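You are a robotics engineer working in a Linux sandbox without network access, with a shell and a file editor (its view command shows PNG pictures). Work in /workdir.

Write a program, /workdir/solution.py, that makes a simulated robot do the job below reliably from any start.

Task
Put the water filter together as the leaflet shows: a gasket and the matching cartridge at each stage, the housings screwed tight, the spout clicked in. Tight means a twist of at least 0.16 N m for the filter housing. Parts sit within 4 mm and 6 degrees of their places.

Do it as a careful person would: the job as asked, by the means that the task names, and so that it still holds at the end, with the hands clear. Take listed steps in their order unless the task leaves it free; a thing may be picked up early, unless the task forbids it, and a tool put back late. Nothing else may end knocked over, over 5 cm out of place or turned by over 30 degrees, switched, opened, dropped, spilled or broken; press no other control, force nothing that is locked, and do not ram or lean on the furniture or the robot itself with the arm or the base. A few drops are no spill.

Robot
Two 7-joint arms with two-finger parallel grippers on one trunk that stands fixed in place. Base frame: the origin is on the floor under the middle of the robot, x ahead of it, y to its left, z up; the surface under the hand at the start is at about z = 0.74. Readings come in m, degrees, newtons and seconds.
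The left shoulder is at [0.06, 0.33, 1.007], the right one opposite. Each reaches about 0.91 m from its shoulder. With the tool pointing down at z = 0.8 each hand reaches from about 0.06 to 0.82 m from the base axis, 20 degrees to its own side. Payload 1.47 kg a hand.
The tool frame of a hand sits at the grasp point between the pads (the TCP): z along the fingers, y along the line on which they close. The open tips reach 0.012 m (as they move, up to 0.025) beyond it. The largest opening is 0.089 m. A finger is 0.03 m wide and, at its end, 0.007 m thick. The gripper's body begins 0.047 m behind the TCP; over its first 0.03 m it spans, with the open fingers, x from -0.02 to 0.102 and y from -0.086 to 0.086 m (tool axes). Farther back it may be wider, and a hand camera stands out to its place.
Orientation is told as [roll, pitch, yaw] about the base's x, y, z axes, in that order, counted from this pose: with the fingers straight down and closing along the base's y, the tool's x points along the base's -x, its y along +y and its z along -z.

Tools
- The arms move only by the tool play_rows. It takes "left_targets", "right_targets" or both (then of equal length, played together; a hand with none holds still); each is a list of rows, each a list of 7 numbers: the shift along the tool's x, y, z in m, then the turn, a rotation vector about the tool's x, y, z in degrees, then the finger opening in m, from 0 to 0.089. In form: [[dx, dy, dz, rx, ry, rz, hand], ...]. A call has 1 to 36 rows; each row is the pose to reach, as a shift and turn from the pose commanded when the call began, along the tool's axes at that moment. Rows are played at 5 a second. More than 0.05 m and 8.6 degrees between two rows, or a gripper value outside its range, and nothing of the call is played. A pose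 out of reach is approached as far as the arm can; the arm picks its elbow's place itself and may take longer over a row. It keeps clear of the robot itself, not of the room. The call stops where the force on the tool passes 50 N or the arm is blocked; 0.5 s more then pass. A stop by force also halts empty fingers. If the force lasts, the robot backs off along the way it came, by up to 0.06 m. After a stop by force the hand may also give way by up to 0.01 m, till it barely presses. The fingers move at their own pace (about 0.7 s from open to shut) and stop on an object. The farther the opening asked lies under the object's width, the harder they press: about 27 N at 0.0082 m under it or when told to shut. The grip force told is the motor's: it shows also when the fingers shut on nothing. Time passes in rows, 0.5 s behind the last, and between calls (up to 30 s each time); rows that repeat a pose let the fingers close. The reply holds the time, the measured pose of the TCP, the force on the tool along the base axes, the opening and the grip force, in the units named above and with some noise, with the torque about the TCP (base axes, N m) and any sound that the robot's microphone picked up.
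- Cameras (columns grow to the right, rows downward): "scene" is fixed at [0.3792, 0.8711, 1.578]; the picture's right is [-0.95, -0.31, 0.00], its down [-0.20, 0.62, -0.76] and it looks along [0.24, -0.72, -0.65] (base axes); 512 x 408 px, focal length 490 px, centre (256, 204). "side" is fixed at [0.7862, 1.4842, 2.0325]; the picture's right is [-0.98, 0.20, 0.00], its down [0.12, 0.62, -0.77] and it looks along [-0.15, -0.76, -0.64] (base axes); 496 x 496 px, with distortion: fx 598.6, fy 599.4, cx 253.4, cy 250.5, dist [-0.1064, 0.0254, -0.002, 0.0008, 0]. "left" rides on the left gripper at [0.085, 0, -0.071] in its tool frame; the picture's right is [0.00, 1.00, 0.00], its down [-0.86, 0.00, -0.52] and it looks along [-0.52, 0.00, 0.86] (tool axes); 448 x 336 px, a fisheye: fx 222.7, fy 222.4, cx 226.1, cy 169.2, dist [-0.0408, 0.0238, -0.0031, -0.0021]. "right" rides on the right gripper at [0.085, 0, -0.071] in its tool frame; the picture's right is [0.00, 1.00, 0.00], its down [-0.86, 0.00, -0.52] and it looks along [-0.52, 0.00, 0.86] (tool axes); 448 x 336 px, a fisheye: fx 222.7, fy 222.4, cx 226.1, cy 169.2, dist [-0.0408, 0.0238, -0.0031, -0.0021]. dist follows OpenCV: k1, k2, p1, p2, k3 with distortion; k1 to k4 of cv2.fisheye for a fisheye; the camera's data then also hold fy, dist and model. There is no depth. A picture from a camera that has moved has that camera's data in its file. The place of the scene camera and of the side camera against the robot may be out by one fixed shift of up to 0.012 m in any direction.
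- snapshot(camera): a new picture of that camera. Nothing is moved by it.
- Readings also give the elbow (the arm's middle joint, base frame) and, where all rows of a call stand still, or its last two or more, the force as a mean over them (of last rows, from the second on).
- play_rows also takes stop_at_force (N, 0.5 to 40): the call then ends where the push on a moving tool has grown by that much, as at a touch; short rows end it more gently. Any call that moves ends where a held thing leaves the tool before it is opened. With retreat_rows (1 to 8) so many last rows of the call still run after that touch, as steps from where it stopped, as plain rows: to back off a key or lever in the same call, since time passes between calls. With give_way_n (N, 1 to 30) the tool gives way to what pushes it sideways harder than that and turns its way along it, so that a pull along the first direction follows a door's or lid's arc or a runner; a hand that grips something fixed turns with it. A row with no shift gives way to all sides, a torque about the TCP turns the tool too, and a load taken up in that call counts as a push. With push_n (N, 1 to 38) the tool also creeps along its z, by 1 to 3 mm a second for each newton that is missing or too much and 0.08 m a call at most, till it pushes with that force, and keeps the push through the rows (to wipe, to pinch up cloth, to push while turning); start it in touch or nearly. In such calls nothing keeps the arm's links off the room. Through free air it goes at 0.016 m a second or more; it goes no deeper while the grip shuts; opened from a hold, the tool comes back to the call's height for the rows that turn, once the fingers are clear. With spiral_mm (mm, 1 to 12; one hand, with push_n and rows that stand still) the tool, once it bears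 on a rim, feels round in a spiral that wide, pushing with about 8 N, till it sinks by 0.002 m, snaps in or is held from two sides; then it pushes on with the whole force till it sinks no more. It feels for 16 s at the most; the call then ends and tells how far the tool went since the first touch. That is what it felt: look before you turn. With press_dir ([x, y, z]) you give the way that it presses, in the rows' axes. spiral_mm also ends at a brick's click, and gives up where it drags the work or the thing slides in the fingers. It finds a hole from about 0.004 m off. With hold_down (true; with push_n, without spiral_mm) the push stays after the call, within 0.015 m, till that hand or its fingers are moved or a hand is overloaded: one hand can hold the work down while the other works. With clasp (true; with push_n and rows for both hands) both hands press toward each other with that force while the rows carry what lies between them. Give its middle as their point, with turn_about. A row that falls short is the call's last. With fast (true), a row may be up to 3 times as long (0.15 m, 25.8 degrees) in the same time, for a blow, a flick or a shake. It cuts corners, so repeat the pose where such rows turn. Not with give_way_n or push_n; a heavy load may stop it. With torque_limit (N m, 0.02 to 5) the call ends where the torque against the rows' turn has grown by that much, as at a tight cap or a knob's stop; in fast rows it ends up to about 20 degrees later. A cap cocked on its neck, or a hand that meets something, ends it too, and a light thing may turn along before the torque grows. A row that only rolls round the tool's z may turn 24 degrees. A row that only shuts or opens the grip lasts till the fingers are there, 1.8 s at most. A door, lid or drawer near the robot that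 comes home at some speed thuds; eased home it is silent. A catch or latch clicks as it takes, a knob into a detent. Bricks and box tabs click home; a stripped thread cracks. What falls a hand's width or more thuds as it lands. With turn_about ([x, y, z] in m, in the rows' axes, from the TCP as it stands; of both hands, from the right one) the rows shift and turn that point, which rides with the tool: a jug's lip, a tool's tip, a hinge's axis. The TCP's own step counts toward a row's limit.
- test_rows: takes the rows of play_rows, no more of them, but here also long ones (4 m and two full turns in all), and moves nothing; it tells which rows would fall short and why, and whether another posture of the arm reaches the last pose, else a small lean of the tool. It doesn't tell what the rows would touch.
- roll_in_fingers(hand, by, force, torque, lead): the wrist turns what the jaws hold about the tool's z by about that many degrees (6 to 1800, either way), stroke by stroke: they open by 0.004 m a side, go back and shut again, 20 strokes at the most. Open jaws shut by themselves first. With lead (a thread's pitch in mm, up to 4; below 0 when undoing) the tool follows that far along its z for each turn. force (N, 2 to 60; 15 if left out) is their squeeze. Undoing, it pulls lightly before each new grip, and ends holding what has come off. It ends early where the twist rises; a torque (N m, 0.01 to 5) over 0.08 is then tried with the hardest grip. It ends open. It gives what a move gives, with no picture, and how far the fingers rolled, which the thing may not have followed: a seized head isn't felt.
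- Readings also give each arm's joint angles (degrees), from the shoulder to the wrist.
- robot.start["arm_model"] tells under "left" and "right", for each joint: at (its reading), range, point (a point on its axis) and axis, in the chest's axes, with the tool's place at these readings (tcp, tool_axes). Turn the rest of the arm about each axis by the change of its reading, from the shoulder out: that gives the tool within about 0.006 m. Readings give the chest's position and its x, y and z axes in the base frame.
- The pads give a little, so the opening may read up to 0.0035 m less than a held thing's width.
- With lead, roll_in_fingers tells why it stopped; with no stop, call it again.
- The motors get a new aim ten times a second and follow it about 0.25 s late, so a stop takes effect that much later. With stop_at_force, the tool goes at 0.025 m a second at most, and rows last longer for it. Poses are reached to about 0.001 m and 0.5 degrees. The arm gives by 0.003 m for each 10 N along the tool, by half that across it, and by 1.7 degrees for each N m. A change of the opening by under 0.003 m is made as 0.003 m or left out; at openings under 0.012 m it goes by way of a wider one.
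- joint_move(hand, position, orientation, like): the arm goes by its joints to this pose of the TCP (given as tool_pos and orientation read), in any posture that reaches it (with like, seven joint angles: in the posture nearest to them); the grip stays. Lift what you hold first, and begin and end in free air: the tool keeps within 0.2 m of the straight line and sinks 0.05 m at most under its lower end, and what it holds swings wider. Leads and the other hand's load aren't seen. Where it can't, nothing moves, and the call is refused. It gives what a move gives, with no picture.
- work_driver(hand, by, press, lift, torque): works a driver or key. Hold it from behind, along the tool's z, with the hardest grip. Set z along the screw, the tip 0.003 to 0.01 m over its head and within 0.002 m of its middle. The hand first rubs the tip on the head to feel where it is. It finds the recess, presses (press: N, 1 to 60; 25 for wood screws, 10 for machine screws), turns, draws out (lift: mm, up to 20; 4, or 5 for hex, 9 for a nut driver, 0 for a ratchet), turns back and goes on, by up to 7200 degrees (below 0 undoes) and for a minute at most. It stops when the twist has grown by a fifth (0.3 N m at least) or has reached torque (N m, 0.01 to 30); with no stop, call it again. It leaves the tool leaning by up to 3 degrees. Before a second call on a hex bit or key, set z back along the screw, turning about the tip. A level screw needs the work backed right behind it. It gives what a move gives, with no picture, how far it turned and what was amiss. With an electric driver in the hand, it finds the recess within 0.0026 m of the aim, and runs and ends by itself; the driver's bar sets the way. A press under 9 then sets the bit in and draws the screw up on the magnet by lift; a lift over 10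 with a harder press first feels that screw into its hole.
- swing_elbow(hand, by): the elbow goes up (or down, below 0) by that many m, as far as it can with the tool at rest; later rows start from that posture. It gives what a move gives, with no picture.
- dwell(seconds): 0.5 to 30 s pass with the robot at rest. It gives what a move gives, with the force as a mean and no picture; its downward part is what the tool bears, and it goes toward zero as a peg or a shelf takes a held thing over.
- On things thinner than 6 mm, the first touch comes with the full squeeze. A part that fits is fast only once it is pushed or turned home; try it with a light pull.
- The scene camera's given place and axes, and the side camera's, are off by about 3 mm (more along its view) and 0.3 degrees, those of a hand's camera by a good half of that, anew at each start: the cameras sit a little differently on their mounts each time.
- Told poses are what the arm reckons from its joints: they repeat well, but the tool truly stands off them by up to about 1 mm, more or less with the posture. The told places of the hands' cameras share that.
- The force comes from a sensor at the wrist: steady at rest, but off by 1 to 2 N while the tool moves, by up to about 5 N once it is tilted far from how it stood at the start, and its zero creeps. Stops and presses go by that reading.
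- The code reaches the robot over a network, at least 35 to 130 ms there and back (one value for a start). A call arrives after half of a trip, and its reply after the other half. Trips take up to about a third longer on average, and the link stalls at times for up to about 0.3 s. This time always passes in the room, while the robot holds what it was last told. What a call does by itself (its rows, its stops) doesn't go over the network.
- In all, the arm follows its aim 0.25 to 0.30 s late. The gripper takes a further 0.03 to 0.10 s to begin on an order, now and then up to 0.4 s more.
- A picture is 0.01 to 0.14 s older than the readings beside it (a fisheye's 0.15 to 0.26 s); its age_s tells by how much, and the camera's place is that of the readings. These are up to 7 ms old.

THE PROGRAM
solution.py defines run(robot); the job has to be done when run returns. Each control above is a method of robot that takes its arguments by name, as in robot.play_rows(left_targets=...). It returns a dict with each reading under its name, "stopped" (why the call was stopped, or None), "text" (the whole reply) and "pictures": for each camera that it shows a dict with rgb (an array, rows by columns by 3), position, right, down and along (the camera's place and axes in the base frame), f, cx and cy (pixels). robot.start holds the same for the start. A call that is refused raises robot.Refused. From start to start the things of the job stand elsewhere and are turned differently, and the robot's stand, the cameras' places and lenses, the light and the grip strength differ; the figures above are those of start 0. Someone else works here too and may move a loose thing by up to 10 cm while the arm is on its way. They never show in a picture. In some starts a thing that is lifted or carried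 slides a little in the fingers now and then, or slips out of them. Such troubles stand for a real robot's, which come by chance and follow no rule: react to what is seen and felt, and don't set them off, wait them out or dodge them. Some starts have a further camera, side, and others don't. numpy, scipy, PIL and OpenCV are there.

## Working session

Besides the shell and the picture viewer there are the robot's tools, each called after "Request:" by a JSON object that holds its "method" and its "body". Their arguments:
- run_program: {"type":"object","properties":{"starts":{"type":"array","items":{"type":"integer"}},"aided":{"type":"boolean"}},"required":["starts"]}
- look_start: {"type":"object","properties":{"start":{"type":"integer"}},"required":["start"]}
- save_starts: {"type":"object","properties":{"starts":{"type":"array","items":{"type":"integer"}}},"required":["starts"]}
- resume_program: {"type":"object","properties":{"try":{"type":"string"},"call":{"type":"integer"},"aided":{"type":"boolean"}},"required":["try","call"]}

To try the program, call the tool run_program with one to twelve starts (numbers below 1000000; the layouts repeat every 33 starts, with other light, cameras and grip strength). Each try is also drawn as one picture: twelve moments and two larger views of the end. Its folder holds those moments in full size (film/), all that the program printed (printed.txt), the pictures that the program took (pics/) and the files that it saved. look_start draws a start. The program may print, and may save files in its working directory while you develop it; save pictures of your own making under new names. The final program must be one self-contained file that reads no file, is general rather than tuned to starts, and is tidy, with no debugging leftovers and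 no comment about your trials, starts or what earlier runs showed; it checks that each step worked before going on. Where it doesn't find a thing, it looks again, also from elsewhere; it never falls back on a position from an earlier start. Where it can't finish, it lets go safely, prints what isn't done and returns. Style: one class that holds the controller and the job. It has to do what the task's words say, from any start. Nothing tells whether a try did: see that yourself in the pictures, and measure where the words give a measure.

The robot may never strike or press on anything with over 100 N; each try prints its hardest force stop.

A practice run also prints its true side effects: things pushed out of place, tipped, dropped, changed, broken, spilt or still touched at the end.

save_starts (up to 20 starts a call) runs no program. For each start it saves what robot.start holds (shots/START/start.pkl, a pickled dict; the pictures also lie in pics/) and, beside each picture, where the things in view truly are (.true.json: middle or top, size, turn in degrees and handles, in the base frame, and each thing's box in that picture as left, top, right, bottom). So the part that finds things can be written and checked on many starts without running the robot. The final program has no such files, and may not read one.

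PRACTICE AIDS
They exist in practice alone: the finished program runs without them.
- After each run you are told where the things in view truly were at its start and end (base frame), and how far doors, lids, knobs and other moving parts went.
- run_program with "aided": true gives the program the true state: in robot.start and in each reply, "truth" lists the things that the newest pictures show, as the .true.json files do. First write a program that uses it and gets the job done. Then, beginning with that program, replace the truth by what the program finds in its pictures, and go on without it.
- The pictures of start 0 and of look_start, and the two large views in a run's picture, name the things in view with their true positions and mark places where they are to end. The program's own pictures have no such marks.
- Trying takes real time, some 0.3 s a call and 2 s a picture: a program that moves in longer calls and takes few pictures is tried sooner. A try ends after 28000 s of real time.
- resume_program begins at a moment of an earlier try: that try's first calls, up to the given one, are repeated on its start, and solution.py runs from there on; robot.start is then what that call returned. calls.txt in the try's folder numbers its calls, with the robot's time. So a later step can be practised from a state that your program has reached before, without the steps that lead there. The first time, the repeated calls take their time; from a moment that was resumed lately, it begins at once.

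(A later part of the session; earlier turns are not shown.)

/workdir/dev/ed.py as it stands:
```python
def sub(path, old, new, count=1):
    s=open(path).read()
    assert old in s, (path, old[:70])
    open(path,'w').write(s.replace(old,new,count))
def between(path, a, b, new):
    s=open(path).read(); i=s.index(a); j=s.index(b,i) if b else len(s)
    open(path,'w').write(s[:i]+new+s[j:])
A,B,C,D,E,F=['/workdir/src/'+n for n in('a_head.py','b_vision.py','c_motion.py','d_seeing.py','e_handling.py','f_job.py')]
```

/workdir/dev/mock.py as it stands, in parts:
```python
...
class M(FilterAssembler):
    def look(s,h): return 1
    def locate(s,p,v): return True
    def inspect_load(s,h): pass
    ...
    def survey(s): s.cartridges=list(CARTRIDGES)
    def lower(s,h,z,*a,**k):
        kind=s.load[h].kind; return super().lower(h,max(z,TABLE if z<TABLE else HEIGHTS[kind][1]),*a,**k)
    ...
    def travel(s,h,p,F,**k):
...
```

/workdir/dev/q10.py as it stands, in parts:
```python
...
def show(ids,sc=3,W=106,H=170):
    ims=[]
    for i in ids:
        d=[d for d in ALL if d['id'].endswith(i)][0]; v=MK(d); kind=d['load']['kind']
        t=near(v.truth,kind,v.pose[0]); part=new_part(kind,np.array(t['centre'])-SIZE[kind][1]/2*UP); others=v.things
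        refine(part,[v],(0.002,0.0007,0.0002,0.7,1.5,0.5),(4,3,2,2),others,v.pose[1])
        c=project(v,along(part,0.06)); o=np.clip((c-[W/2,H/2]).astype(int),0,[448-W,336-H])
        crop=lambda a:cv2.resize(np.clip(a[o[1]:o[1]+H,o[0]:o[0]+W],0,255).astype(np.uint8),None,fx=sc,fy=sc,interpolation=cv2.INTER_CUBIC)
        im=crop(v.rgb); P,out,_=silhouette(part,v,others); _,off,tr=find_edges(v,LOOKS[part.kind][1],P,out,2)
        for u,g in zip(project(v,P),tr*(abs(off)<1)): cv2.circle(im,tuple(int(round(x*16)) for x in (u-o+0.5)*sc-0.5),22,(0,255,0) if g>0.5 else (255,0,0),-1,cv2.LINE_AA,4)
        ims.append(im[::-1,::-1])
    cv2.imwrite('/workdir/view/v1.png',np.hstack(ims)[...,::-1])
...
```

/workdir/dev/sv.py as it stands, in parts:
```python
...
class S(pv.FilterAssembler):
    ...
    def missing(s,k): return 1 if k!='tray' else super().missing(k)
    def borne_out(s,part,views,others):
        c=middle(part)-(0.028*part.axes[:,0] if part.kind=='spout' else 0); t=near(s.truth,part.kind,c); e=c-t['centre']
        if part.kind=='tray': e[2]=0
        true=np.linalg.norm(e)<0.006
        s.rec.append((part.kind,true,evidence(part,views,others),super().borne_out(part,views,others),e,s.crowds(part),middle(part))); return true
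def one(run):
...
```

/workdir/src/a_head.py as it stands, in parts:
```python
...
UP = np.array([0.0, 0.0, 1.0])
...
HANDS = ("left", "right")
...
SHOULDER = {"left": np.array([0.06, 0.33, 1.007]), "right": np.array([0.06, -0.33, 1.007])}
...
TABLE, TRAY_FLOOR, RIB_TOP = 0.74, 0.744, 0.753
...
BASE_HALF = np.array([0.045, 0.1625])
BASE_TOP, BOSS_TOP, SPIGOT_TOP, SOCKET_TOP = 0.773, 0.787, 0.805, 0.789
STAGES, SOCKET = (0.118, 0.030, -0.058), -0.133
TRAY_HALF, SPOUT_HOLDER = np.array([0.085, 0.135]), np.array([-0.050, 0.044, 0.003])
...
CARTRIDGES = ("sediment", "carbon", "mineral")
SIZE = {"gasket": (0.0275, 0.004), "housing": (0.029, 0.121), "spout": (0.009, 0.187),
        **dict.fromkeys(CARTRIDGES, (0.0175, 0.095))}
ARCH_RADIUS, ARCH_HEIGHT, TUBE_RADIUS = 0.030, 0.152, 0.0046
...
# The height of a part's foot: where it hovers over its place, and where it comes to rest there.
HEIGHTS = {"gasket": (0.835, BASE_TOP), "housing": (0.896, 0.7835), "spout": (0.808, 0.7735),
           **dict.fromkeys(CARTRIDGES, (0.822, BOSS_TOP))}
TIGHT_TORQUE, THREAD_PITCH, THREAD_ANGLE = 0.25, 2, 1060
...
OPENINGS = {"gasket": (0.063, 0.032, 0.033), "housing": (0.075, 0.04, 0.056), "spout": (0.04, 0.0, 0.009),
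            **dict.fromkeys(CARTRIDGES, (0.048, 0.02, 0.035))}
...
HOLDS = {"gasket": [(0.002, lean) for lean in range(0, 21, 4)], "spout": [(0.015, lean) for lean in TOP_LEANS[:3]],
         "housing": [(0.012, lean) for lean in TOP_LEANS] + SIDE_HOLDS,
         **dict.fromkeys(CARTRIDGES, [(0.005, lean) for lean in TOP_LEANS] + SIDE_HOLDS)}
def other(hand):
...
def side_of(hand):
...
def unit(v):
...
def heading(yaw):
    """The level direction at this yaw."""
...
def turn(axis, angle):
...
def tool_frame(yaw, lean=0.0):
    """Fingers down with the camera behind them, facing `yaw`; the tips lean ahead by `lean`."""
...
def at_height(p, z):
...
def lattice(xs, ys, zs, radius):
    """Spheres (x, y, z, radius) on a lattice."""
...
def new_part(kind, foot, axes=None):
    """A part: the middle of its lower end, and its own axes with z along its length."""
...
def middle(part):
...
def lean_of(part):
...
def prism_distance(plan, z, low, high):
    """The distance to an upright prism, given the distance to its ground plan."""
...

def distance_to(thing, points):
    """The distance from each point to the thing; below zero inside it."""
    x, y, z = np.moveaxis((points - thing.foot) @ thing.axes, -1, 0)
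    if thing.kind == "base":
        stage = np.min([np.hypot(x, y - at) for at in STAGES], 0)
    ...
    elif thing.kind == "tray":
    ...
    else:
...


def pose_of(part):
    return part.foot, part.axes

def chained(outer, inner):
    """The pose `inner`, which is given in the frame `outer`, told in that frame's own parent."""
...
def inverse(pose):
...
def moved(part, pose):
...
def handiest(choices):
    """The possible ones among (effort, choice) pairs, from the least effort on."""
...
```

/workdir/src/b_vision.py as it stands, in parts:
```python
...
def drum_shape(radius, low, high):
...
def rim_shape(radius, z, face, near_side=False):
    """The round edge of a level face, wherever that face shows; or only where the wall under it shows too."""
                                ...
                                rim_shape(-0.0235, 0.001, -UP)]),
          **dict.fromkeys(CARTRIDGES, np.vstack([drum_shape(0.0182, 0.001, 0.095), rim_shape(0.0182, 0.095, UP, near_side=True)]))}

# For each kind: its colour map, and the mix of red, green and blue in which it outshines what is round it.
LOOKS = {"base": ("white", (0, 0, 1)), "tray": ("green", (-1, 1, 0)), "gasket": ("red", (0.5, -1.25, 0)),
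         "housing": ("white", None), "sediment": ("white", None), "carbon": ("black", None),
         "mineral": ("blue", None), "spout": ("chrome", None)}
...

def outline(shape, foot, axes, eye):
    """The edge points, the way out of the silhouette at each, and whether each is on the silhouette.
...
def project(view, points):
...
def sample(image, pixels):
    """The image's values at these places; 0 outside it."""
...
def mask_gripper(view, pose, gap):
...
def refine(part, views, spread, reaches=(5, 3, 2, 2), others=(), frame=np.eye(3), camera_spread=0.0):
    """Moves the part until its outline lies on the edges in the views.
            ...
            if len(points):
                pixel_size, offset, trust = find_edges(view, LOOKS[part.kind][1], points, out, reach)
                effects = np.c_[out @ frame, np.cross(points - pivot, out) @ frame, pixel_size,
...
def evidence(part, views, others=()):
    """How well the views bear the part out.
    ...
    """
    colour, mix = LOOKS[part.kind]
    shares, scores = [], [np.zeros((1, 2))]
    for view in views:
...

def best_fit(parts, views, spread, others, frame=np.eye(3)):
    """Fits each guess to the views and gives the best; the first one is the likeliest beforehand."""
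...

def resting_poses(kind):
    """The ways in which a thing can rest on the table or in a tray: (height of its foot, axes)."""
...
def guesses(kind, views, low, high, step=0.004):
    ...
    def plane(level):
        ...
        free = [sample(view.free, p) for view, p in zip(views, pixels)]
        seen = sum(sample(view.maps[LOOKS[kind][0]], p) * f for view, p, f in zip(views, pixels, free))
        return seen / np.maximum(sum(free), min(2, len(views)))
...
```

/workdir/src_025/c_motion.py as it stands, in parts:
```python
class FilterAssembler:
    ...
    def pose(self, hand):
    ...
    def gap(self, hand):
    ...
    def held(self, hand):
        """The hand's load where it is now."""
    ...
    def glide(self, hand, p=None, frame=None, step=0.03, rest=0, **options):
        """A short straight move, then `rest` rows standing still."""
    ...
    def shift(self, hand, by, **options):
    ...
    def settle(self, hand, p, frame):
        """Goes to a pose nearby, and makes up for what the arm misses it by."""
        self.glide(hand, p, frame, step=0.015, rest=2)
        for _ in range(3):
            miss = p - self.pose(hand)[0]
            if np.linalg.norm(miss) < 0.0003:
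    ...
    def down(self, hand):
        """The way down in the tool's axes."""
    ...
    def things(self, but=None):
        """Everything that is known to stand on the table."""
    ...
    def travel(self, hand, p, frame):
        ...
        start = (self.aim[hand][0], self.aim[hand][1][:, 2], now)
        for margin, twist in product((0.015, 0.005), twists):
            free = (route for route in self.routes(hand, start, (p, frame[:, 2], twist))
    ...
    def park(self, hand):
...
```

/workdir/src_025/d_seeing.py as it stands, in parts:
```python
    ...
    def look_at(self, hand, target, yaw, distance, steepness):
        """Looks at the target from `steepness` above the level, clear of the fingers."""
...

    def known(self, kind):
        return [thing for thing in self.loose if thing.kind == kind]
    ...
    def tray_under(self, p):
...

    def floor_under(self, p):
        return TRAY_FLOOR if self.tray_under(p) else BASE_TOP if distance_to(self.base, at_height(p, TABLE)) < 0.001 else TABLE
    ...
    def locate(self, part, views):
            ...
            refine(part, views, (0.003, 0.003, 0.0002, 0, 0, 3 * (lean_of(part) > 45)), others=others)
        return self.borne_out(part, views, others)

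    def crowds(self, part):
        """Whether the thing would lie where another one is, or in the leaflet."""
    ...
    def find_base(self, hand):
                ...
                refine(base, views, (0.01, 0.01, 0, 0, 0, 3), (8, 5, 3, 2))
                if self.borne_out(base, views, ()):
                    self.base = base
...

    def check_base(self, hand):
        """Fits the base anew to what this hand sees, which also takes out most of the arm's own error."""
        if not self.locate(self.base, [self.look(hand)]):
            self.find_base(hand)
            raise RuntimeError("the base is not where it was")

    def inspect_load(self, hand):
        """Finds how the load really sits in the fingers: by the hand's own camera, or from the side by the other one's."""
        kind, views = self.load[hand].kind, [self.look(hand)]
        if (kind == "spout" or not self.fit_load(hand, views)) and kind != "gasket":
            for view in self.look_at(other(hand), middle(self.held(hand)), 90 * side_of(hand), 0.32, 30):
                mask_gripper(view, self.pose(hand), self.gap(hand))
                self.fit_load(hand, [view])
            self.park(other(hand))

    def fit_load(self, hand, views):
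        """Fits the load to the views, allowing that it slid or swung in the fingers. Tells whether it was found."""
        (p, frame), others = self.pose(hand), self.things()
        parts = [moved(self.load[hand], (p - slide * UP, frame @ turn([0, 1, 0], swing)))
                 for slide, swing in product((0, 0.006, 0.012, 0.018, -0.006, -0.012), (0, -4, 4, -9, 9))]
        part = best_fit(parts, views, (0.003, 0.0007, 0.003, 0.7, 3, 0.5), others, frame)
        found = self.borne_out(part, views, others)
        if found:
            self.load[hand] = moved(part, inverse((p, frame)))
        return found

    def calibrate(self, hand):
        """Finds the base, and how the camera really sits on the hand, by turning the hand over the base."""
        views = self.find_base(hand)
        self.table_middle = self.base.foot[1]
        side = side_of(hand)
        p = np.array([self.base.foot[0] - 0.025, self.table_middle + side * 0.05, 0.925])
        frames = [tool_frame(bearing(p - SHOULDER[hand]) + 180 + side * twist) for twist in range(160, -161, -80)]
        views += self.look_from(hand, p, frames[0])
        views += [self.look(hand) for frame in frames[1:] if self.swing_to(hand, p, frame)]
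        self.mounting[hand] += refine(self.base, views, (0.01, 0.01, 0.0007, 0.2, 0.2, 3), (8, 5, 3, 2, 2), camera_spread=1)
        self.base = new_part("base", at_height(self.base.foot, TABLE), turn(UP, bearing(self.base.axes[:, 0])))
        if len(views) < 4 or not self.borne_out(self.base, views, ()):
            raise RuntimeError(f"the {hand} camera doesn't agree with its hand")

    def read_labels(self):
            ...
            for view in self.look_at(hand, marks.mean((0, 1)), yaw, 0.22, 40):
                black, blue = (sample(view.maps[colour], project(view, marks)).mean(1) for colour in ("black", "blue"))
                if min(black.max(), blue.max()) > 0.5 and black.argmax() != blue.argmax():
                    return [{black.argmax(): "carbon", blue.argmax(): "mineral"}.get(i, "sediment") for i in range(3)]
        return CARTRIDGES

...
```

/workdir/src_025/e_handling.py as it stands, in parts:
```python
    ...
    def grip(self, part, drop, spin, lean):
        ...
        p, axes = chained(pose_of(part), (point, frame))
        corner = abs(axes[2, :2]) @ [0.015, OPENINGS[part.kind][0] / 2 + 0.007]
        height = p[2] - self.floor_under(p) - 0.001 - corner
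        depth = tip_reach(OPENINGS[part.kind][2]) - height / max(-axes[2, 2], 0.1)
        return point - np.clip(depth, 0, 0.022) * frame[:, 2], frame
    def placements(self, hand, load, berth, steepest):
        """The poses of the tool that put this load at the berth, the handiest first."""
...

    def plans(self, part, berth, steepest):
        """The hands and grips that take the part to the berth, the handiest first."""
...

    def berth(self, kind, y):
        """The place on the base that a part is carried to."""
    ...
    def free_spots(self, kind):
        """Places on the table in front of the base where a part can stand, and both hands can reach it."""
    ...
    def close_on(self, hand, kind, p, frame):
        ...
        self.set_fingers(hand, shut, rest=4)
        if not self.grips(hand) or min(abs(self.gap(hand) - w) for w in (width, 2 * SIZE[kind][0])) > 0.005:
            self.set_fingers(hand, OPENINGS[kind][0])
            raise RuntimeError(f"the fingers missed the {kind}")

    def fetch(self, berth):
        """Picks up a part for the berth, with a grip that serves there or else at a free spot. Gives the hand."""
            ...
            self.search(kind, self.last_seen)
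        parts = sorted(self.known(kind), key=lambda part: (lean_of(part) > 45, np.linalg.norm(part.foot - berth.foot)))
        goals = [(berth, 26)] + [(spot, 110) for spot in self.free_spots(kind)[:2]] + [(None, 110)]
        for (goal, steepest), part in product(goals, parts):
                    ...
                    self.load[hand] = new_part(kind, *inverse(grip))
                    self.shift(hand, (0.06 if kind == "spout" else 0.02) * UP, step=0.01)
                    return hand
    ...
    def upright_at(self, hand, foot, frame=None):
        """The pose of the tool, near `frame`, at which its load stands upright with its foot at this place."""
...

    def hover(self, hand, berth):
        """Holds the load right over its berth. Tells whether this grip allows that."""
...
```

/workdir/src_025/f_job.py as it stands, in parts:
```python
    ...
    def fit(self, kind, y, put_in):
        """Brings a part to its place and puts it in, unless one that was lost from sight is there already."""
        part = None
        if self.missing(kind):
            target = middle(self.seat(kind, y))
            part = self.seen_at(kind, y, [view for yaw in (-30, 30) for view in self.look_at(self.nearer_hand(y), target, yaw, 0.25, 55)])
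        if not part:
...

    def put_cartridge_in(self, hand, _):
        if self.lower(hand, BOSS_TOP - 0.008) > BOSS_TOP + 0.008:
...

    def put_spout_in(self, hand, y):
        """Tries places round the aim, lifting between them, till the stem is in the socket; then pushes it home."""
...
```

```bash
cd /workdir; cat > dev/e1.py <<'E'
from ed import *
# ---- geometry
between(A,'def distance_to','def pose_of','''def prisms_of(thing, x, y, z):
    """The thing as upright prisms in its own frame: (distance to the ground plan, lowest and highest level)."""
    if thing.kind == "base":
        stage = np.min([np.hypot(x, y - at) for at in STAGES], 0)
        return [(np.maximum(abs(x) - BASE_HALF[0], abs(y) - BASE_HALF[1]), 0, BASE_TOP - TABLE),
                (stage - 0.022, 0, BOSS_TOP - TABLE), (stage - 0.006, 0, SPIGOT_TOP - TABLE),
                (np.hypot(x, y - SOCKET) - 0.012, 0, SOCKET_TOP - TABLE)]
    if thing.kind == "tray":
        plan = np.maximum(abs(x) - TRAY_HALF[0], abs(y) - TRAY_HALF[1])
        ribs = np.maximum(abs(x + 0.043) - 0.03, abs(np.minimum(abs(y), abs(abs(y) - 0.088)) - 0.012) - 0.002)
        return [(plan, 0, TRAY_FLOOR - TABLE), (np.minimum(abs(plan + 0.002) - 0.002, ribs), 0, RIB_TOP - TABLE)]
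    if thing.kind == "spout":
        arch = np.hypot(np.hypot(x + ARCH_RADIUS, np.maximum(z - ARCH_HEIGHT, 0)) - ARCH_RADIUS, y)
        return [(arch - TUBE_RADIUS, 0.13, 1), (np.hypot(x, y) - TUBE_RADIUS, 0, ARCH_HEIGHT),
                (np.hypot(x, y) - 0.012, 0, 0.052)]
    if thing.kind == "cap":
        return [(np.hypot(x, y) - 0.0265, 0.105, 0.119)]
    if thing.kind == "gasket":
        return [(abs(np.hypot(x, y) - 0.025) - 0.0025, 0, SIZE["gasket"][1])]
    return [(np.hypot(x, y) - SIZE[thing.kind][0], 0, SIZE[thing.kind][1])]


def local_coordinates(thing, points):
    return np.moveaxis((points - thing.foot) @ thing.axes, -1, 0)


def distance_to(thing, points):
    """The distance from each point to the thing; below zero inside it."""
    x, y, z = local_coordinates(thing, points)
    return np.min([prism_distance(plan, z, low, high) for plan, low, high in prisms_of(thing, x, y, z)], 0)


''')
sub(A,'''"housing": (0.896, 0.7835), "spout": (0.808, 0.7735),
           **dict.fromkeys(CARTRIDGES, (0.822, BOSS_TOP))}''','''"housing": (0.906, 0.7835), "spout": (0.815, 0.7735),
           **dict.fromkeys(CARTRIDGES, (0.832, BOSS_TOP))}''')
# ---- vision
sub(B,'''drum_shape(0.0182, 0.001, 0.095), rim_shape(0.0182, 0.095, UP, near_side=True)''','''drum_shape(0.0186, 0.001, 0.095), rim_shape(0.0187, 0.095, UP, near_side=True)''')
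between(B,'# For each kind: its colour map','def outline','''# The colour map of each kind, and for some the mix of red, green and blue in which they outshine what is round them.
COLOUR = {"base": "white", "tray": "green", "gasket": "red", "housing": "white", "spout": "chrome",
          "sediment": "white", "carbon": "black", "mineral": "blue"}
MIX = {"base": (0, 0, 1), "tray": (-1, 1, 0), "gasket": (0.5, -1.25, 0)}

# What proves a thing to be there: in a search, the least share of its outline with an edge on it and the least
# contrast; in a look at where it should be, the least score.
PROOF = {"base": (0.4, 0.2, 0.4), "tray": (0.4, 0.2, 0.4), "gasket": (0.5, 0.4, 0.55), "housing": (0.48, 0.24, 0.46),
         "spout": (0.43, 0.2, 0.55), "sediment": (0.55, 0.35, 0.56), "carbon": (0.55, 0.35, 0.7), "mineral": (0.55, 0.35, 0.7)}


''')
sub(B,'LOOKS[part.kind][1], points','MIX.get(part.kind), points')
sub(B,'''    colour, mix = LOOKS[part.kind]
''','''    colour, mix = COLOUR[part.kind], MIX.get(part.kind)
''')
sub(B,'view.maps[LOOKS[kind][0]]','view.maps[COLOUR[kind]]')
between(B,'def best_fit','def resting_poses','''def score_of(part, views, others):
    share, edges, contrast = evidence(part, views, others)
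    return (edges + contrast / 2) * (share > 0.15)


def best_fit(parts, views, spread, others, frame=np.eye(3)):
    """Fits each guess to the views and gives the best; the first one is the likeliest beforehand."""
    for part in parts:
        refine(part, views, spread, (5, 3, 2, 2), others, frame)
    return max(parts, key=lambda part: score_of(part, views, others) + 0.05 * (part is parts[0]))


''')
# ---- motion
sub(C,'for margin, twist in product((0.015, 0.005), twists):','for margin, twist in product((0.028, 0.015, 0.005) if self.load[hand] else (0.015, 0.005), twists):')
# ---- seeing
between(D,'    def borne_out','    def known','''    def borne_out(self, part, views, others, searching=False):
        """Whether the views prove the part. More is asked in a search than in a look at where it should be."""
        if not views:
            return False
        if not searching:
            return score_of(part, views, others) > PROOF[part.kind][2]
        return (np.array(evidence(part, views, others)) > (0.15, *PROOF[part.kind][:2])).all()

''')
between(D,'    def floor_under','    def locate','''    def floor_under(self, points):
        """The height of the table, or of the base or tray on it, under each point."""
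        return TABLE + np.max([high * (plan < 0) for thing in (self.base, *self.known("tray"))
                               for plan, _, high in prisms_of(thing, *local_coordinates(thing, points))], 0)

    def rest(self, part):
        """Lets a ring, or a round part that seems about upright, come to rest on what is under it."""
        tray, level = self.tray_under(part.foot), lean_of(part) < 6
        if level:
            part.foot, part.axes = at_height(middle(part), part.foot[2]), tray.axes if tray else np.eye(3)
        rim = part.foot + 0.9 * SIZE[part.kind][0] * heading(np.arange(0, 360, 5.0)) @ part.axes.T
        floor = self.floor_under(rim)
        if part.kind == "gasket":
            borne_all_round = min(np.roll(floor, start)[:len(rim) // 2].max() for start in range(len(rim)))
            part.foot[2] += (borne_all_round if level else floor.min()) - rim[:, 2].min()
        elif level:
            part.foot[2] = min((floor.min(), RIB_TOP if tray else BOSS_TOP), key=lambda z: abs(z - part.foot[2]))

''')
sub(D,'''        return self.borne_out(part, views, others)

    def crowds''','''        return self.borne_out(part, views, others, searching=len(views) > 1)

    def crowds''')
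sub(D,'if self.borne_out(base, views, ()):','if self.borne_out(base, views, (), searching=True):')
sub(D,'not self.borne_out(self.base, views, ()):','not self.borne_out(self.base, views, (), searching=True):')
between(D,'    def check_base','    def calibrate','''    def check_base(self, hand):
        """Fits the base anew to what this hand sees, which also takes out most of the arm's own error. Gives the view."""
        view = self.look(hand)
        if not self.locate(self.base, [view]):
            self.find_base(hand)
            raise RuntimeError("the base is not where it was")
        return view

    def fit_load(self, hand, view, slides, swings, play):
        """The best fit of the load to the view, among these slides and swings in the fingers, and its score."""
        (p, frame), others = self.pose(hand), self.things()
        pads, across = p + 0.012 * frame[:, 2], frame[:, 1]
        parts = [moved(self.load[hand], (pads + swung @ (p - pads - slide * UP), swung @ frame))
                 for slide, swung in product(slides, [turn(across, swing) for swing in swings])]
        sideways = unit(np.cross(across, parts[0].axes[:, 2]))
        part = best_fit(parts, [view], (0.0025, 0.0007, play, 0.7, 2.5, 0.5), others,
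                        np.c_[sideways, across, np.cross(sideways, across)])
        return moved(part, inverse((p, frame))), score_of(part, [view], others)

    def load_has_shifted(self, hand, view):
        """Whether the load has plainly slid or swung in the fingers; if so, it is known anew."""
        score = self.fit_load(hand, view, [0], [0], 0.001)[1]
        if score < PROOF[self.load[hand].kind][2] + 0.1:
            load, better = self.fit_load(hand, view, np.arange(-0.006, 0.031, 0.006), range(-40, 41, 5), 0.003)
            if better > max(score + 0.25, PROOF[load.kind][2]):
                self.load[hand] = load
                return True
        return False

    def inspect_load(self, hand):
        """Finds how the load really sits in the fingers. Tells whether that is about as it was.

        The spout hides behind the fingers, so the other hand looks at it from the side.
        """
        kind = self.load[hand].kind
        if kind == "spout":
            views = self.look_at(other(hand), middle(self.held(hand)), 90 * side_of(hand), 0.32, 30)
            self.park(other(hand))
            for view in views:
                mask_gripper(view, self.pose(hand), self.gap(hand))
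        else:
            views = [self.look(hand)]
        shifted = False
        for view in views:
            shifted = kind != "gasket" and self.load_has_shifted(hand, view)
            near = {"gasket": ((0, 0.005, -0.005), (0, -6, 6, -14, 14), 0.003), "spout": ([0], (0, -3, 3, -7, 7), 0.001)}
            load, score = self.fit_load(hand, view, *near.get(kind, ([0], [0], 0.0005)))
            if score > PROOF[kind][2]:
                self.load[hand] = load
        return not shifted

''')
between(D,'                black, blue = ','        return CARTRIDGES','''                light, blue = (sample(image, project(view, marks)).mean(1) for image in (view.rgb.max(-1), view.maps["blue"]))
                darkest = np.argmin(light + 255 * (blue == blue.max()))
                if blue.max() > 0.5 and light[darkest] < 0.6 * light.max():
                    return [{darkest: "carbon", blue.argmax(): "mineral"}.get(i, "sediment") for i in range(3)]
''')
# ---- handling
between(E,'        corner = abs(','        depth = tip_reach','''        half = OPENINGS[part.kind][0] / 2 + 0.007
        sweep = np.outer((1, -1), np.linspace(0.02, half, 8)).ravel()
        tips = p + lattice(np.linspace(-0.015, 0.015, 10), sweep, [0.012], 0)[:, :3] @ axes.T
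        height = p[2] - self.floor_under(tips).max() - 0.001 - abs(axes[2, :2]) @ [0.015, half]
''')
between(E,'    def plans','    def berth','''    def lift_for(self, part):
        """How far a part has to rise to be clear of what it stands on or in."""
        on_base = part.kind != "gasket" and distance_to(self.base, part.foot) < 0.005 and part.foot[2] > BASE_TOP - 0.005
        return max(0.06 if part.kind == "spout" else 0.02, (HEIGHTS[part.kind][0] - part.foot[2]) * on_base)

    def plans(self, part, berth, steepest):
        """The hands and grips that take the part to the berth, the handiest first."""
        on_ribs = part.kind == "gasket" and abs(part.foot[2] - RIB_TOP) < 0.002 and lean_of(part) < 1
        spins, lift, found = range(0, 360, 180 if on_ribs or part.kind == "spout" else 15), self.lift_for(part), []
        for drop, lean in HOLDS[part.kind]:
            downward = [spin for spin in spins if abs(lean) <= steepest
                        and (tilt := part.axes[2] @ tool_frame(spin, lean))[2] < -0.68 and abs(tilt[1]) < 0.3]
            grips = [self.grip(part, drop, spin, lean) for spin in downward]
            for hand in HANDS:
                picks = []
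                for grip in grips:
                    p, frame = chained(pose_of(part), grip)
                    effort = self.effort(hand, p, frame, lift, part.kind, part)
                    effort += 0.4 * abs(lean) + 40 * abs(frame[2, 1]) + 30 * np.linalg.norm(p - SHOULDER[hand])
                    effort += 2000 * max(0.0, (middle(part) - p) @ frame[:, 2]) * (part.kind == "gasket")
                    picks.append((effort, (hand, grip)))
                found += [(effort, (hand, grip)) for effort, (_, grip) in sorted(picks, key=lambda entry: entry[0])[:2]
                          if effort < np.inf
                          and (not berth or self.placements(hand, new_part(part.kind, *inverse(grip)), berth, steepest))]
        return handiest(found)

''')
sub(E,'''        if not self.grips(hand) or min(abs(self.gap(hand) - w) for w in (width, 2 * SIZE[kind][0])) > 0.005:
''','''        too_stiff = kind == "gasket" and self.readings[hand + "_finger_force"] > 8
        if not self.grips(hand) or abs(self.gap(hand) - width) > 0.005 or too_stiff:
''')
sub(E,'''        parts = sorted(self.known(kind), key=lambda part: (lean_of(part) > 45, np.linalg.norm(part.foot - berth.foot)))
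''','''        parts = sorted((part for part in self.known(kind) if not any(self.is_round_boss(part, y) for y in STAGES)),
                       key=lambda part: (lean_of(part) > 45, np.linalg.norm(part.foot - berth.foot)))
''')
sub(E,'''self.shift(hand, (0.06 if kind == "spout" else 0.02) * UP, step=0.01)''','''self.shift(hand, self.lift_for(part) * UP, step=0.01)''')
sub(E,'''    def fetch(self, berth):''','''    def is_round_boss(self, part, y):
        """Whether this is a ring that lies round the boss of that stage, or hangs on it."""
        return part.kind == "gasket" and np.linalg.norm((part.foot - self.on_base(y, TABLE))[:2]) < 0.017

    def fetch(self, berth):''')
between(E,'    def hover','    def lower','''    def prove_hold(self, hand, berth):
        """Touches the table with the load to learn how far it has slid, and looks how it leans.

        Tells whether the hold is good enough to go on with.
        """
        spots = sorted(self.free_spots(berth.kind), key=lambda spot: abs(spot.foot[1] - berth.foot[1]))
        for spot, (_, frame) in product(spots[:3], self.placements(hand, self.load[hand], berth, 32)[:3]):
            if self.travel(hand, *self.upright_at(hand, spot.foot + 0.028 * UP, frame)):
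                slide = self.lower(hand, TABLE - 0.012) - TABLE
                self.load[hand].foot = self.load[hand].foot - slide * self.pose(hand)[1][2]
                self.shift(hand, 0.02 * UP, step=0.01, rest=2)
                return self.inspect_load(hand) and slide < 0.006 or berth.kind == "spout"
        return False

    def hover(self, hand, berth):
        """Holds the load right over its berth. Tells whether this hold allows that."""
        if berth.kind != "gasket" and not self.prove_hold(hand, berth):
            return False
        for _, frame in self.placements(hand, self.load[hand], berth, 32)[:4]:
            if self.travel(hand, *self.upright_at(hand, at_height(berth.foot, berth.hover), frame)):
                self.glide(hand, rest=1)
                view = self.check_base(hand)
                if berth.kind not in ("gasket", "spout") and self.load_has_shifted(hand, view):
                    return False
                self.settle(hand, *self.upright_at(hand, self.on_base(berth.y, berth.hover)))
                return True
        return False

''')
sub(E,'''        for _ in range(3):
            hand = next(''','''        for _ in range(4):
            hand = next(''')
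# ---- job
sub(F,'''        part = None
        if self.missing(kind):
''','''        part = None
        self.loose = [thing for thing in self.loose if not self.is_round_boss(thing, y)]
        if self.missing(kind):
''')
between(F,'    def put_cartridge_in','    def put_spout_in','''    def sink(self, hand, z, margin):
        """Lowers the load to its seat at this height; where it bears on a rim just above, it feels for the way in."""
        self.lower(hand, z + 0.025, step=0.005)
        if z + margin < self.lower(hand, z - 0.008) < z + 0.022:
            self.glide(hand, rest=4, push_n=8, spiral_mm=4, press_dir=self.down(hand))
        if self.held(hand).foot[2] > z + margin:
            raise RuntimeError(f"the {self.load[hand].kind} doesn't go down to its seat")

    def put_cartridge_in(self, hand, _):
        self.sink(hand, BOSS_TOP, 0.007)

    def put_housing_on(self, hand, _):
        self.sink(hand, HEIGHTS["housing"][1], 0.0022)

''')
E
cd dev; python3 e1.py; sed -i 's/LOOKS\[part.kind\]\[1\]/MIX.get(part.kind)/' q4.py q10.py; sed -i 's/def borne_out(s,part,views,others):/def borne_out(s,part,views,others,**k):/; s/super().borne_out(part,views,others)/super().borne_out(part,views,others,**k)/' sv.py dbg3.py; cat mock.py
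```

```text
import sys,time,glob; sys.path.insert(0,'/workdir/dev')
import common
exec(''.join(open(f).read() for f in sorted(glob.glob('/workdir/src/[a-f]_*.py'))))
np.set_printoptions(precision=3,suppress=True,linewidth=220)
class Rob:
    class Refused(Exception): pass
    def __init__(s,st):
        s.start={k:v for k,v in st.items() if k!='pictures'}; s.r=dict(s.start); s.t=0
    def test_rows(s,**k): return {'text':'ok'}
    def play_rows(s,**k):
        h='left' if 'left_targets' in k else 'right'; R=np.array(k[h+'_targets']); assert len(R)<=36
        d=np.diff(np.vstack([np.zeros(7),R]),axis=0); assert np.linalg.norm(d[:,:3],axis=1).max()<0.05
        rot=Rotation.from_rotvec(np.vstack([np.zeros(3),R[:,3:6]]),degrees=True); assert np.degrees((rot[:-1].inv()*rot[1:]).magnitude()).max()<8.6
        c=s.c; p,F=c.pose(h); tw=c.twist_now(h)
        for row in R:
            q=p+F@row[:3]; G=F@Rotation.from_rotvec(row[3:6],degrees=True).as_matrix(); tw+=wrapped(c.twist(h,q,G)-tw)
        s.set(h,q,G,tw); s.t+=0.2*len(R)+0.8
        g=R[-1,6]; w={v[1]:v[2] for v in OPENINGS.values()}; s.r[h+'_finger_gap']=0.054 if g==0.032 and abs(q[0]-0.645)<0.02 and q[2]<0.825 and c.load[h] and abs(q[1]-c.table_middle)<0.14 else w.get(g,g); s.r[h+'_finger_force']=20*(g in w)
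        return dict(s.r,stopped=None,text='',time_s=s.t)
    def set(s,h,q,G,tw):
        s.r[h+'_tool_pos']=q; s.r[h+'_orientation']=Rotation.from_matrix(G@FINGERS_DOWN).as_euler('xyz',degrees=True); s.r[h+'_joint angles']=[0,0,0,90,0,65,(tw-180)*(1 if h=='left' else -1)]
    def roll_in_fingers(s,**k): s.t+=80; return dict(s.r,stopped='the twist at the wrist rose to the torque asked for',text='',**{'fingers rolled':1080})
class M(FilterAssembler):
    def look(s,h): return 1
    def locate(s,p,v): return True
    def inspect_load(s,h): pass
    def sits(s,k,y,v): return True
    def is_fast(s,h): return True
    def survey(s): s.cartridges=list(CARTRIDGES)
    def lower(s,h,z,*a,**k):
        kind=s.load[h].kind; return super().lower(h,max(z,TABLE if z<TABLE else HEIGHTS[kind][1]),*a,**k)
    def close_on(s,h,kind,p,F):
        s.out.append('%s%s:%d'%(kind[0],h[0].upper(),angle_between(F[:,2],-UP))); super().close_on(h,kind,p,F)
    def set_down(s,h): s.out.append('RELAY(%d)'%angle_between(s.load[h].axes[:,2],-UP)); super().set_down(h)
    def travel(s,h,p,F,**k):
        ok=super().travel(h,p,F,**k)
        if not ok: s.out.append('x')
        return ok
def world(i,rng):
    T=common.truth(i); out=[]
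    for t in T:
        n=t['name']; c=np.array(t['centre'],float); k=next((k for k in SIZE if k in n),None)
        if k=='spout':
            p=new_part(k,at_height(c,0.743)+0.031*heading(t['yaw']+90),turn(UP,t['yaw']+90)@turn([0,-1,0],2)); ax=turn(UP,t['yaw']+90); out+=[p,new_part('tray',p.foot-ax@SPOUT_HOLDER,ax)]
        elif k=='gasket': out.append(new_part(k,at_height(c,RIB_TOP),turn(UP,t['yaw']+90)))
        elif k and t['tilt']<45: out.append(new_part(k,at_height(c,TRAY_FLOOR)))
        elif k: out.append(('L',k,c))
    G=[p for p in out if getattr(p,'kind','')=='gasket']; m=np.mean([g.foot for g in G],0); out.append(new_part('tray',at_height(m,TABLE)+G[0].axes@[0.038,0,0],G[0].axes))
    P=[p for p in out if not isinstance(p,tuple)]
    for _,k,c in [p for p in out if isinstance(p,tuple)]:
        for _ in range(500):
            ax=turn(UP,rng.uniform(0,360))@turn([0,-1,0],90); p=new_part(k,c-ax[:,2]*0.0605,ax); sp=part_spheres(p)
            if all((distance_to(q,sp[:,:3])-sp[:,3]).min()>(-0.003 if q.kind=='tray' else 0.003) for q in P): break
        P.append(p)
    return P
BY={0:-.012,1:-.012,2:.088,3:.088,4:.088,8:.088,9:.038,11:.038,12:-.062,15:.088,16:.038,17:-.112,18:-.062,19:.038,31:-.112,32:-.062}
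if __name__=='__main__':
  for i in eval(sys.argv[1]):
    rng=np.random.default_rng(i+1000*int(sys.argv[2]) if len(sys.argv)>2 else i)
    r=Rob(common.load(i)); c=M(r); r.c=c; c.out=[]; c.loose=world(i,rng); c.table_middle=BY.get(i,-.012); c.base=new_part('base',[.645,c.table_middle,TABLE])
    L=[round(bearing(p.axes[:,2])) for p in c.loose if lean_of(p)>45]
    t=time.process_time()
    try: c.assemble()
    except RuntimeError as e: c.out.append('FAIL '+str(e))
    print(i,L,'t %d cpu %d'%(r.t,time.process_time()-t),*c.out,flush=True)
```

```bash
cd /workdir; ls; ls dev; cat dev/mk.sh; cat dev/dbg3.py; wc -l src/*.py
```

```text
dev
pics
runs
shots
solution.py
src
src_022
src_025
start0
view
al.py
all.pkl
cam.py
colstat.py
common.py
dbg.py
dbg2.py
dbg3.py
ds.py
e1.py
ed.py
exp1.py
exp10.py
exp11.py
exp12.py
exp2.py
exp3.py
exp4.py
exp5.py
exp6.py
exp7.py
exp8.py
exp9.py
g1.py
g2.py
lg.sh
lib0.py
m2.py
m3.py
mk.sh
mkds.py
mock.py
mont.py
pv.py
q1.py
q10.py
q2.py
q3.py
q4.py
q5.py
q6.py
q7.py
q8.py
q9.pkl
q9.py
s1.py
s2.py
s3.py
s4.py
survey.py
sv.pkl
sv.py
t1.py
t2.py
t3.py
t4.py
t5.py
t6.py
t7.py
t8.py
up.py
vw.py
x1.py
z1.py
#!/bin/bash
cd /workdir; cat src/[a-f]_*.py "$@" > solution.py && python3 -m pyflakes solution.py 2>/dev/null; python3 -c "import ast;ast.parse(open('/workdir/solution.py').read())"; wc -l solution.py


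import pickle, builtins, time, traceback, re
def log(*a):
    with open('log.txt','a') as f: builtins.print(*a,file=f)
np.set_printoptions(precision=1,suppress=True,linewidth=200)
def mm(v): return '['+' '.join('%.1f'%(1000*x) for x in np.atleast_1d(v))+']'
def print(*a): log('!!',*a); builtins.print(*a)
class Dbg(FilterAssembler):
    def __init__(s,robot):
        super().__init__(robot); s.views=[]; s.tag=''; s.truth=[]; s.ncall=0; s.tv=0; s.states={}; s.nc=0
    def t(s): return '%d/%d'%(s.readings['time_s'],s.ncall)
    def squeeze(s,h): return s.readings[h+'_finger_force']
    def J(s,h): return 'J'+str([int(j) for j in s.joints(h)])
    def command(s,name,**k):
        r=super().command(name,**k); s.ncall+=1
        if name=='snapshot':
            s.truth=r.get('truth') or []; h=k['camera']
            p=dict(r['pictures'][h]); p['rgb']=cv2.imencode('.png',p['rgb'])[1]
            s.views.append(dict(tag=s.tag,hand=h,pic=p,pose=s.pose(h),gap=s.gap(h),truth=s.truth,mount=s.mounting[h].copy(),load=s.load[h] and vars(s.load[h]).copy(),oload=s.load[other(h)] and vars(s.held(other(h))).copy(),opose=s.pose(other(h)),ogap=s.gap(other(h)),things=[vars(t).copy() for t in s.things()],t=s.t()))
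        heard=[l for l in r['text'].split('\n') if l.startswith('heard')]
        if heard: log('  ',s.t(),name,heard)
        if r['stopped'] and 'changed by as much' not in r['stopped']: log('  ',s.t(),name,'STOP',r['stopped'][:160])
        if name=='roll_in_fingers': log('  ',s.t(),'rolled',r['fingers rolled'],r['strokes'],mm(s.pose(k['hand'])[0]))
        if 'spiral_mm' in k: log('  ',s.t(),'FEEL')
        return r
    def err(s,part):
        T=[t for t in s.truth if part.kind in t['name']]
        if not T: return 'tilt %.1f'%lean_of(part)
        c=middle(part)
        if part.kind=='spout': c=c-0.028*part.axes[:,0]
        t=min(T,key=lambda t:np.linalg.norm(np.array(t['centre'])-c)); e=c-t['centre']
        if part.kind in('base','tray'): e[2]=0
        return 'err %s tilt %.1f/%s'%(mm(e),lean_of(part),t['tilt'])+(' yaw %.1f/%s'%(bearing(part.axes[:,0]),t['yaw']+90) if part.kind in('base','tray','spout') else '')
    def borne_out(s,part,views,others,**k):
        ok=super().borne_out(part,views,others,**k)
        if views:
            ev=evidence(part,views,others)
            if ok or len(views)<3 or ev[1]>0.25: log('    ','v%d'%(len(s.views)-1),part.kind,'OK' if ok else 'NO',len(views),'ev %.2f %.2f %.2f'%ev,mm(middle(part)),s.err(part))
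        return ok
    def arm_can(s,hand,poses):
        ok=super().arm_can(hand,poses); s.ncall+=1; s.nc+=not ok
        return ok
    def travel(s,hand,p,frame,**k):
        s.nc=0; ok=super().travel(hand,p,frame,**k)
        if not ok or s.nc: log('  ',s.t(),'travel ok' if ok else 'TRAVEL FAILED',hand,mm(p),frame[:,2],'tw %d lag %.1f cannot %d'%(s.twist(hand,p,frame),s.lag(hand),s.nc),s.J(hand))
        return ok
    def straighten(s,hand):
        a=s.J(hand); super().straighten(hand); log('  ',s.t(),'STRAIGHTEN',hand,a,s.J(hand))
    def attempt(s,step,*a):
        s.tag=step.__name__+str(a); log(s.t(),s.tag,'cpu %d'%time.process_time())
        s.states[s.ncall]=pickle.dumps({k:v for k,v in vars(s).items() if k not in('robot','views','states','readings','truth')})
        return super().attempt(step,*a)
    def close_on(s,hand,kind,p,frame):
        try: super().close_on(hand,kind,p,frame)
        finally: log('  ',s.t(),'grip',hand,kind,'lean %d twist %d'%(angle_between(frame[:,2],-UP),s.twist(hand,p,frame)),'gap',s.gap(hand),s.squeeze(hand),'miss',mm(s.pose(hand)[0]-p),'Fz',s.readings[hand+'_wrist_force'][2])
    def lower(s,hand,z,*a,**k):
        r=super().lower(hand,z,*a,**k); log('  ',s.t(),'lower to',mm(z),'got',mm(s.held(hand).foot),'F',s.readings[hand+'_wrist_force'],'gap',s.gap(hand),s.squeeze(hand),'lean %d twist %d'%(angle_between(s.aim[hand][1][:,2],-UP),s.twist_now(hand))); return r
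    def inspect_load(s,hand):
        a=s.load[hand]; super().inspect_load(hand); b=s.load[hand]
        log('     in hand change',mm(b.foot-a.foot),np.degrees(Rotation.from_matrix(b.axes@a.axes.T).as_rotvec()))
    def set_down(s,hand):
        log('  ',s.t(),'SET DOWN'); return super().set_down(hand)
    def scan(s,*a,**k):
        log('  ',s.t(),'scan',a,k); return super().scan(*a,**k)
def go(s,f):
    t0=time.time()
    try: f()
    except Exception: log(traceback.format_exc()); builtins.print('CRASHED')
    finally: log(s.t(),'real %d'%(time.time()-t0)); pickle.dump(s.views,open('views.pkl','wb')); pickle.dump(s.states,open('states.pkl','wb'))
def run(robot):
    s=Dbg(robot); go(s,s.assemble)
  235 src/a_head.py
  321 src/b_vision.py
  281 src/c_motion.py
  226 src/d_seeing.py
  206 src/e_handling.py
  183 src/f_job.py
 1452 total
```

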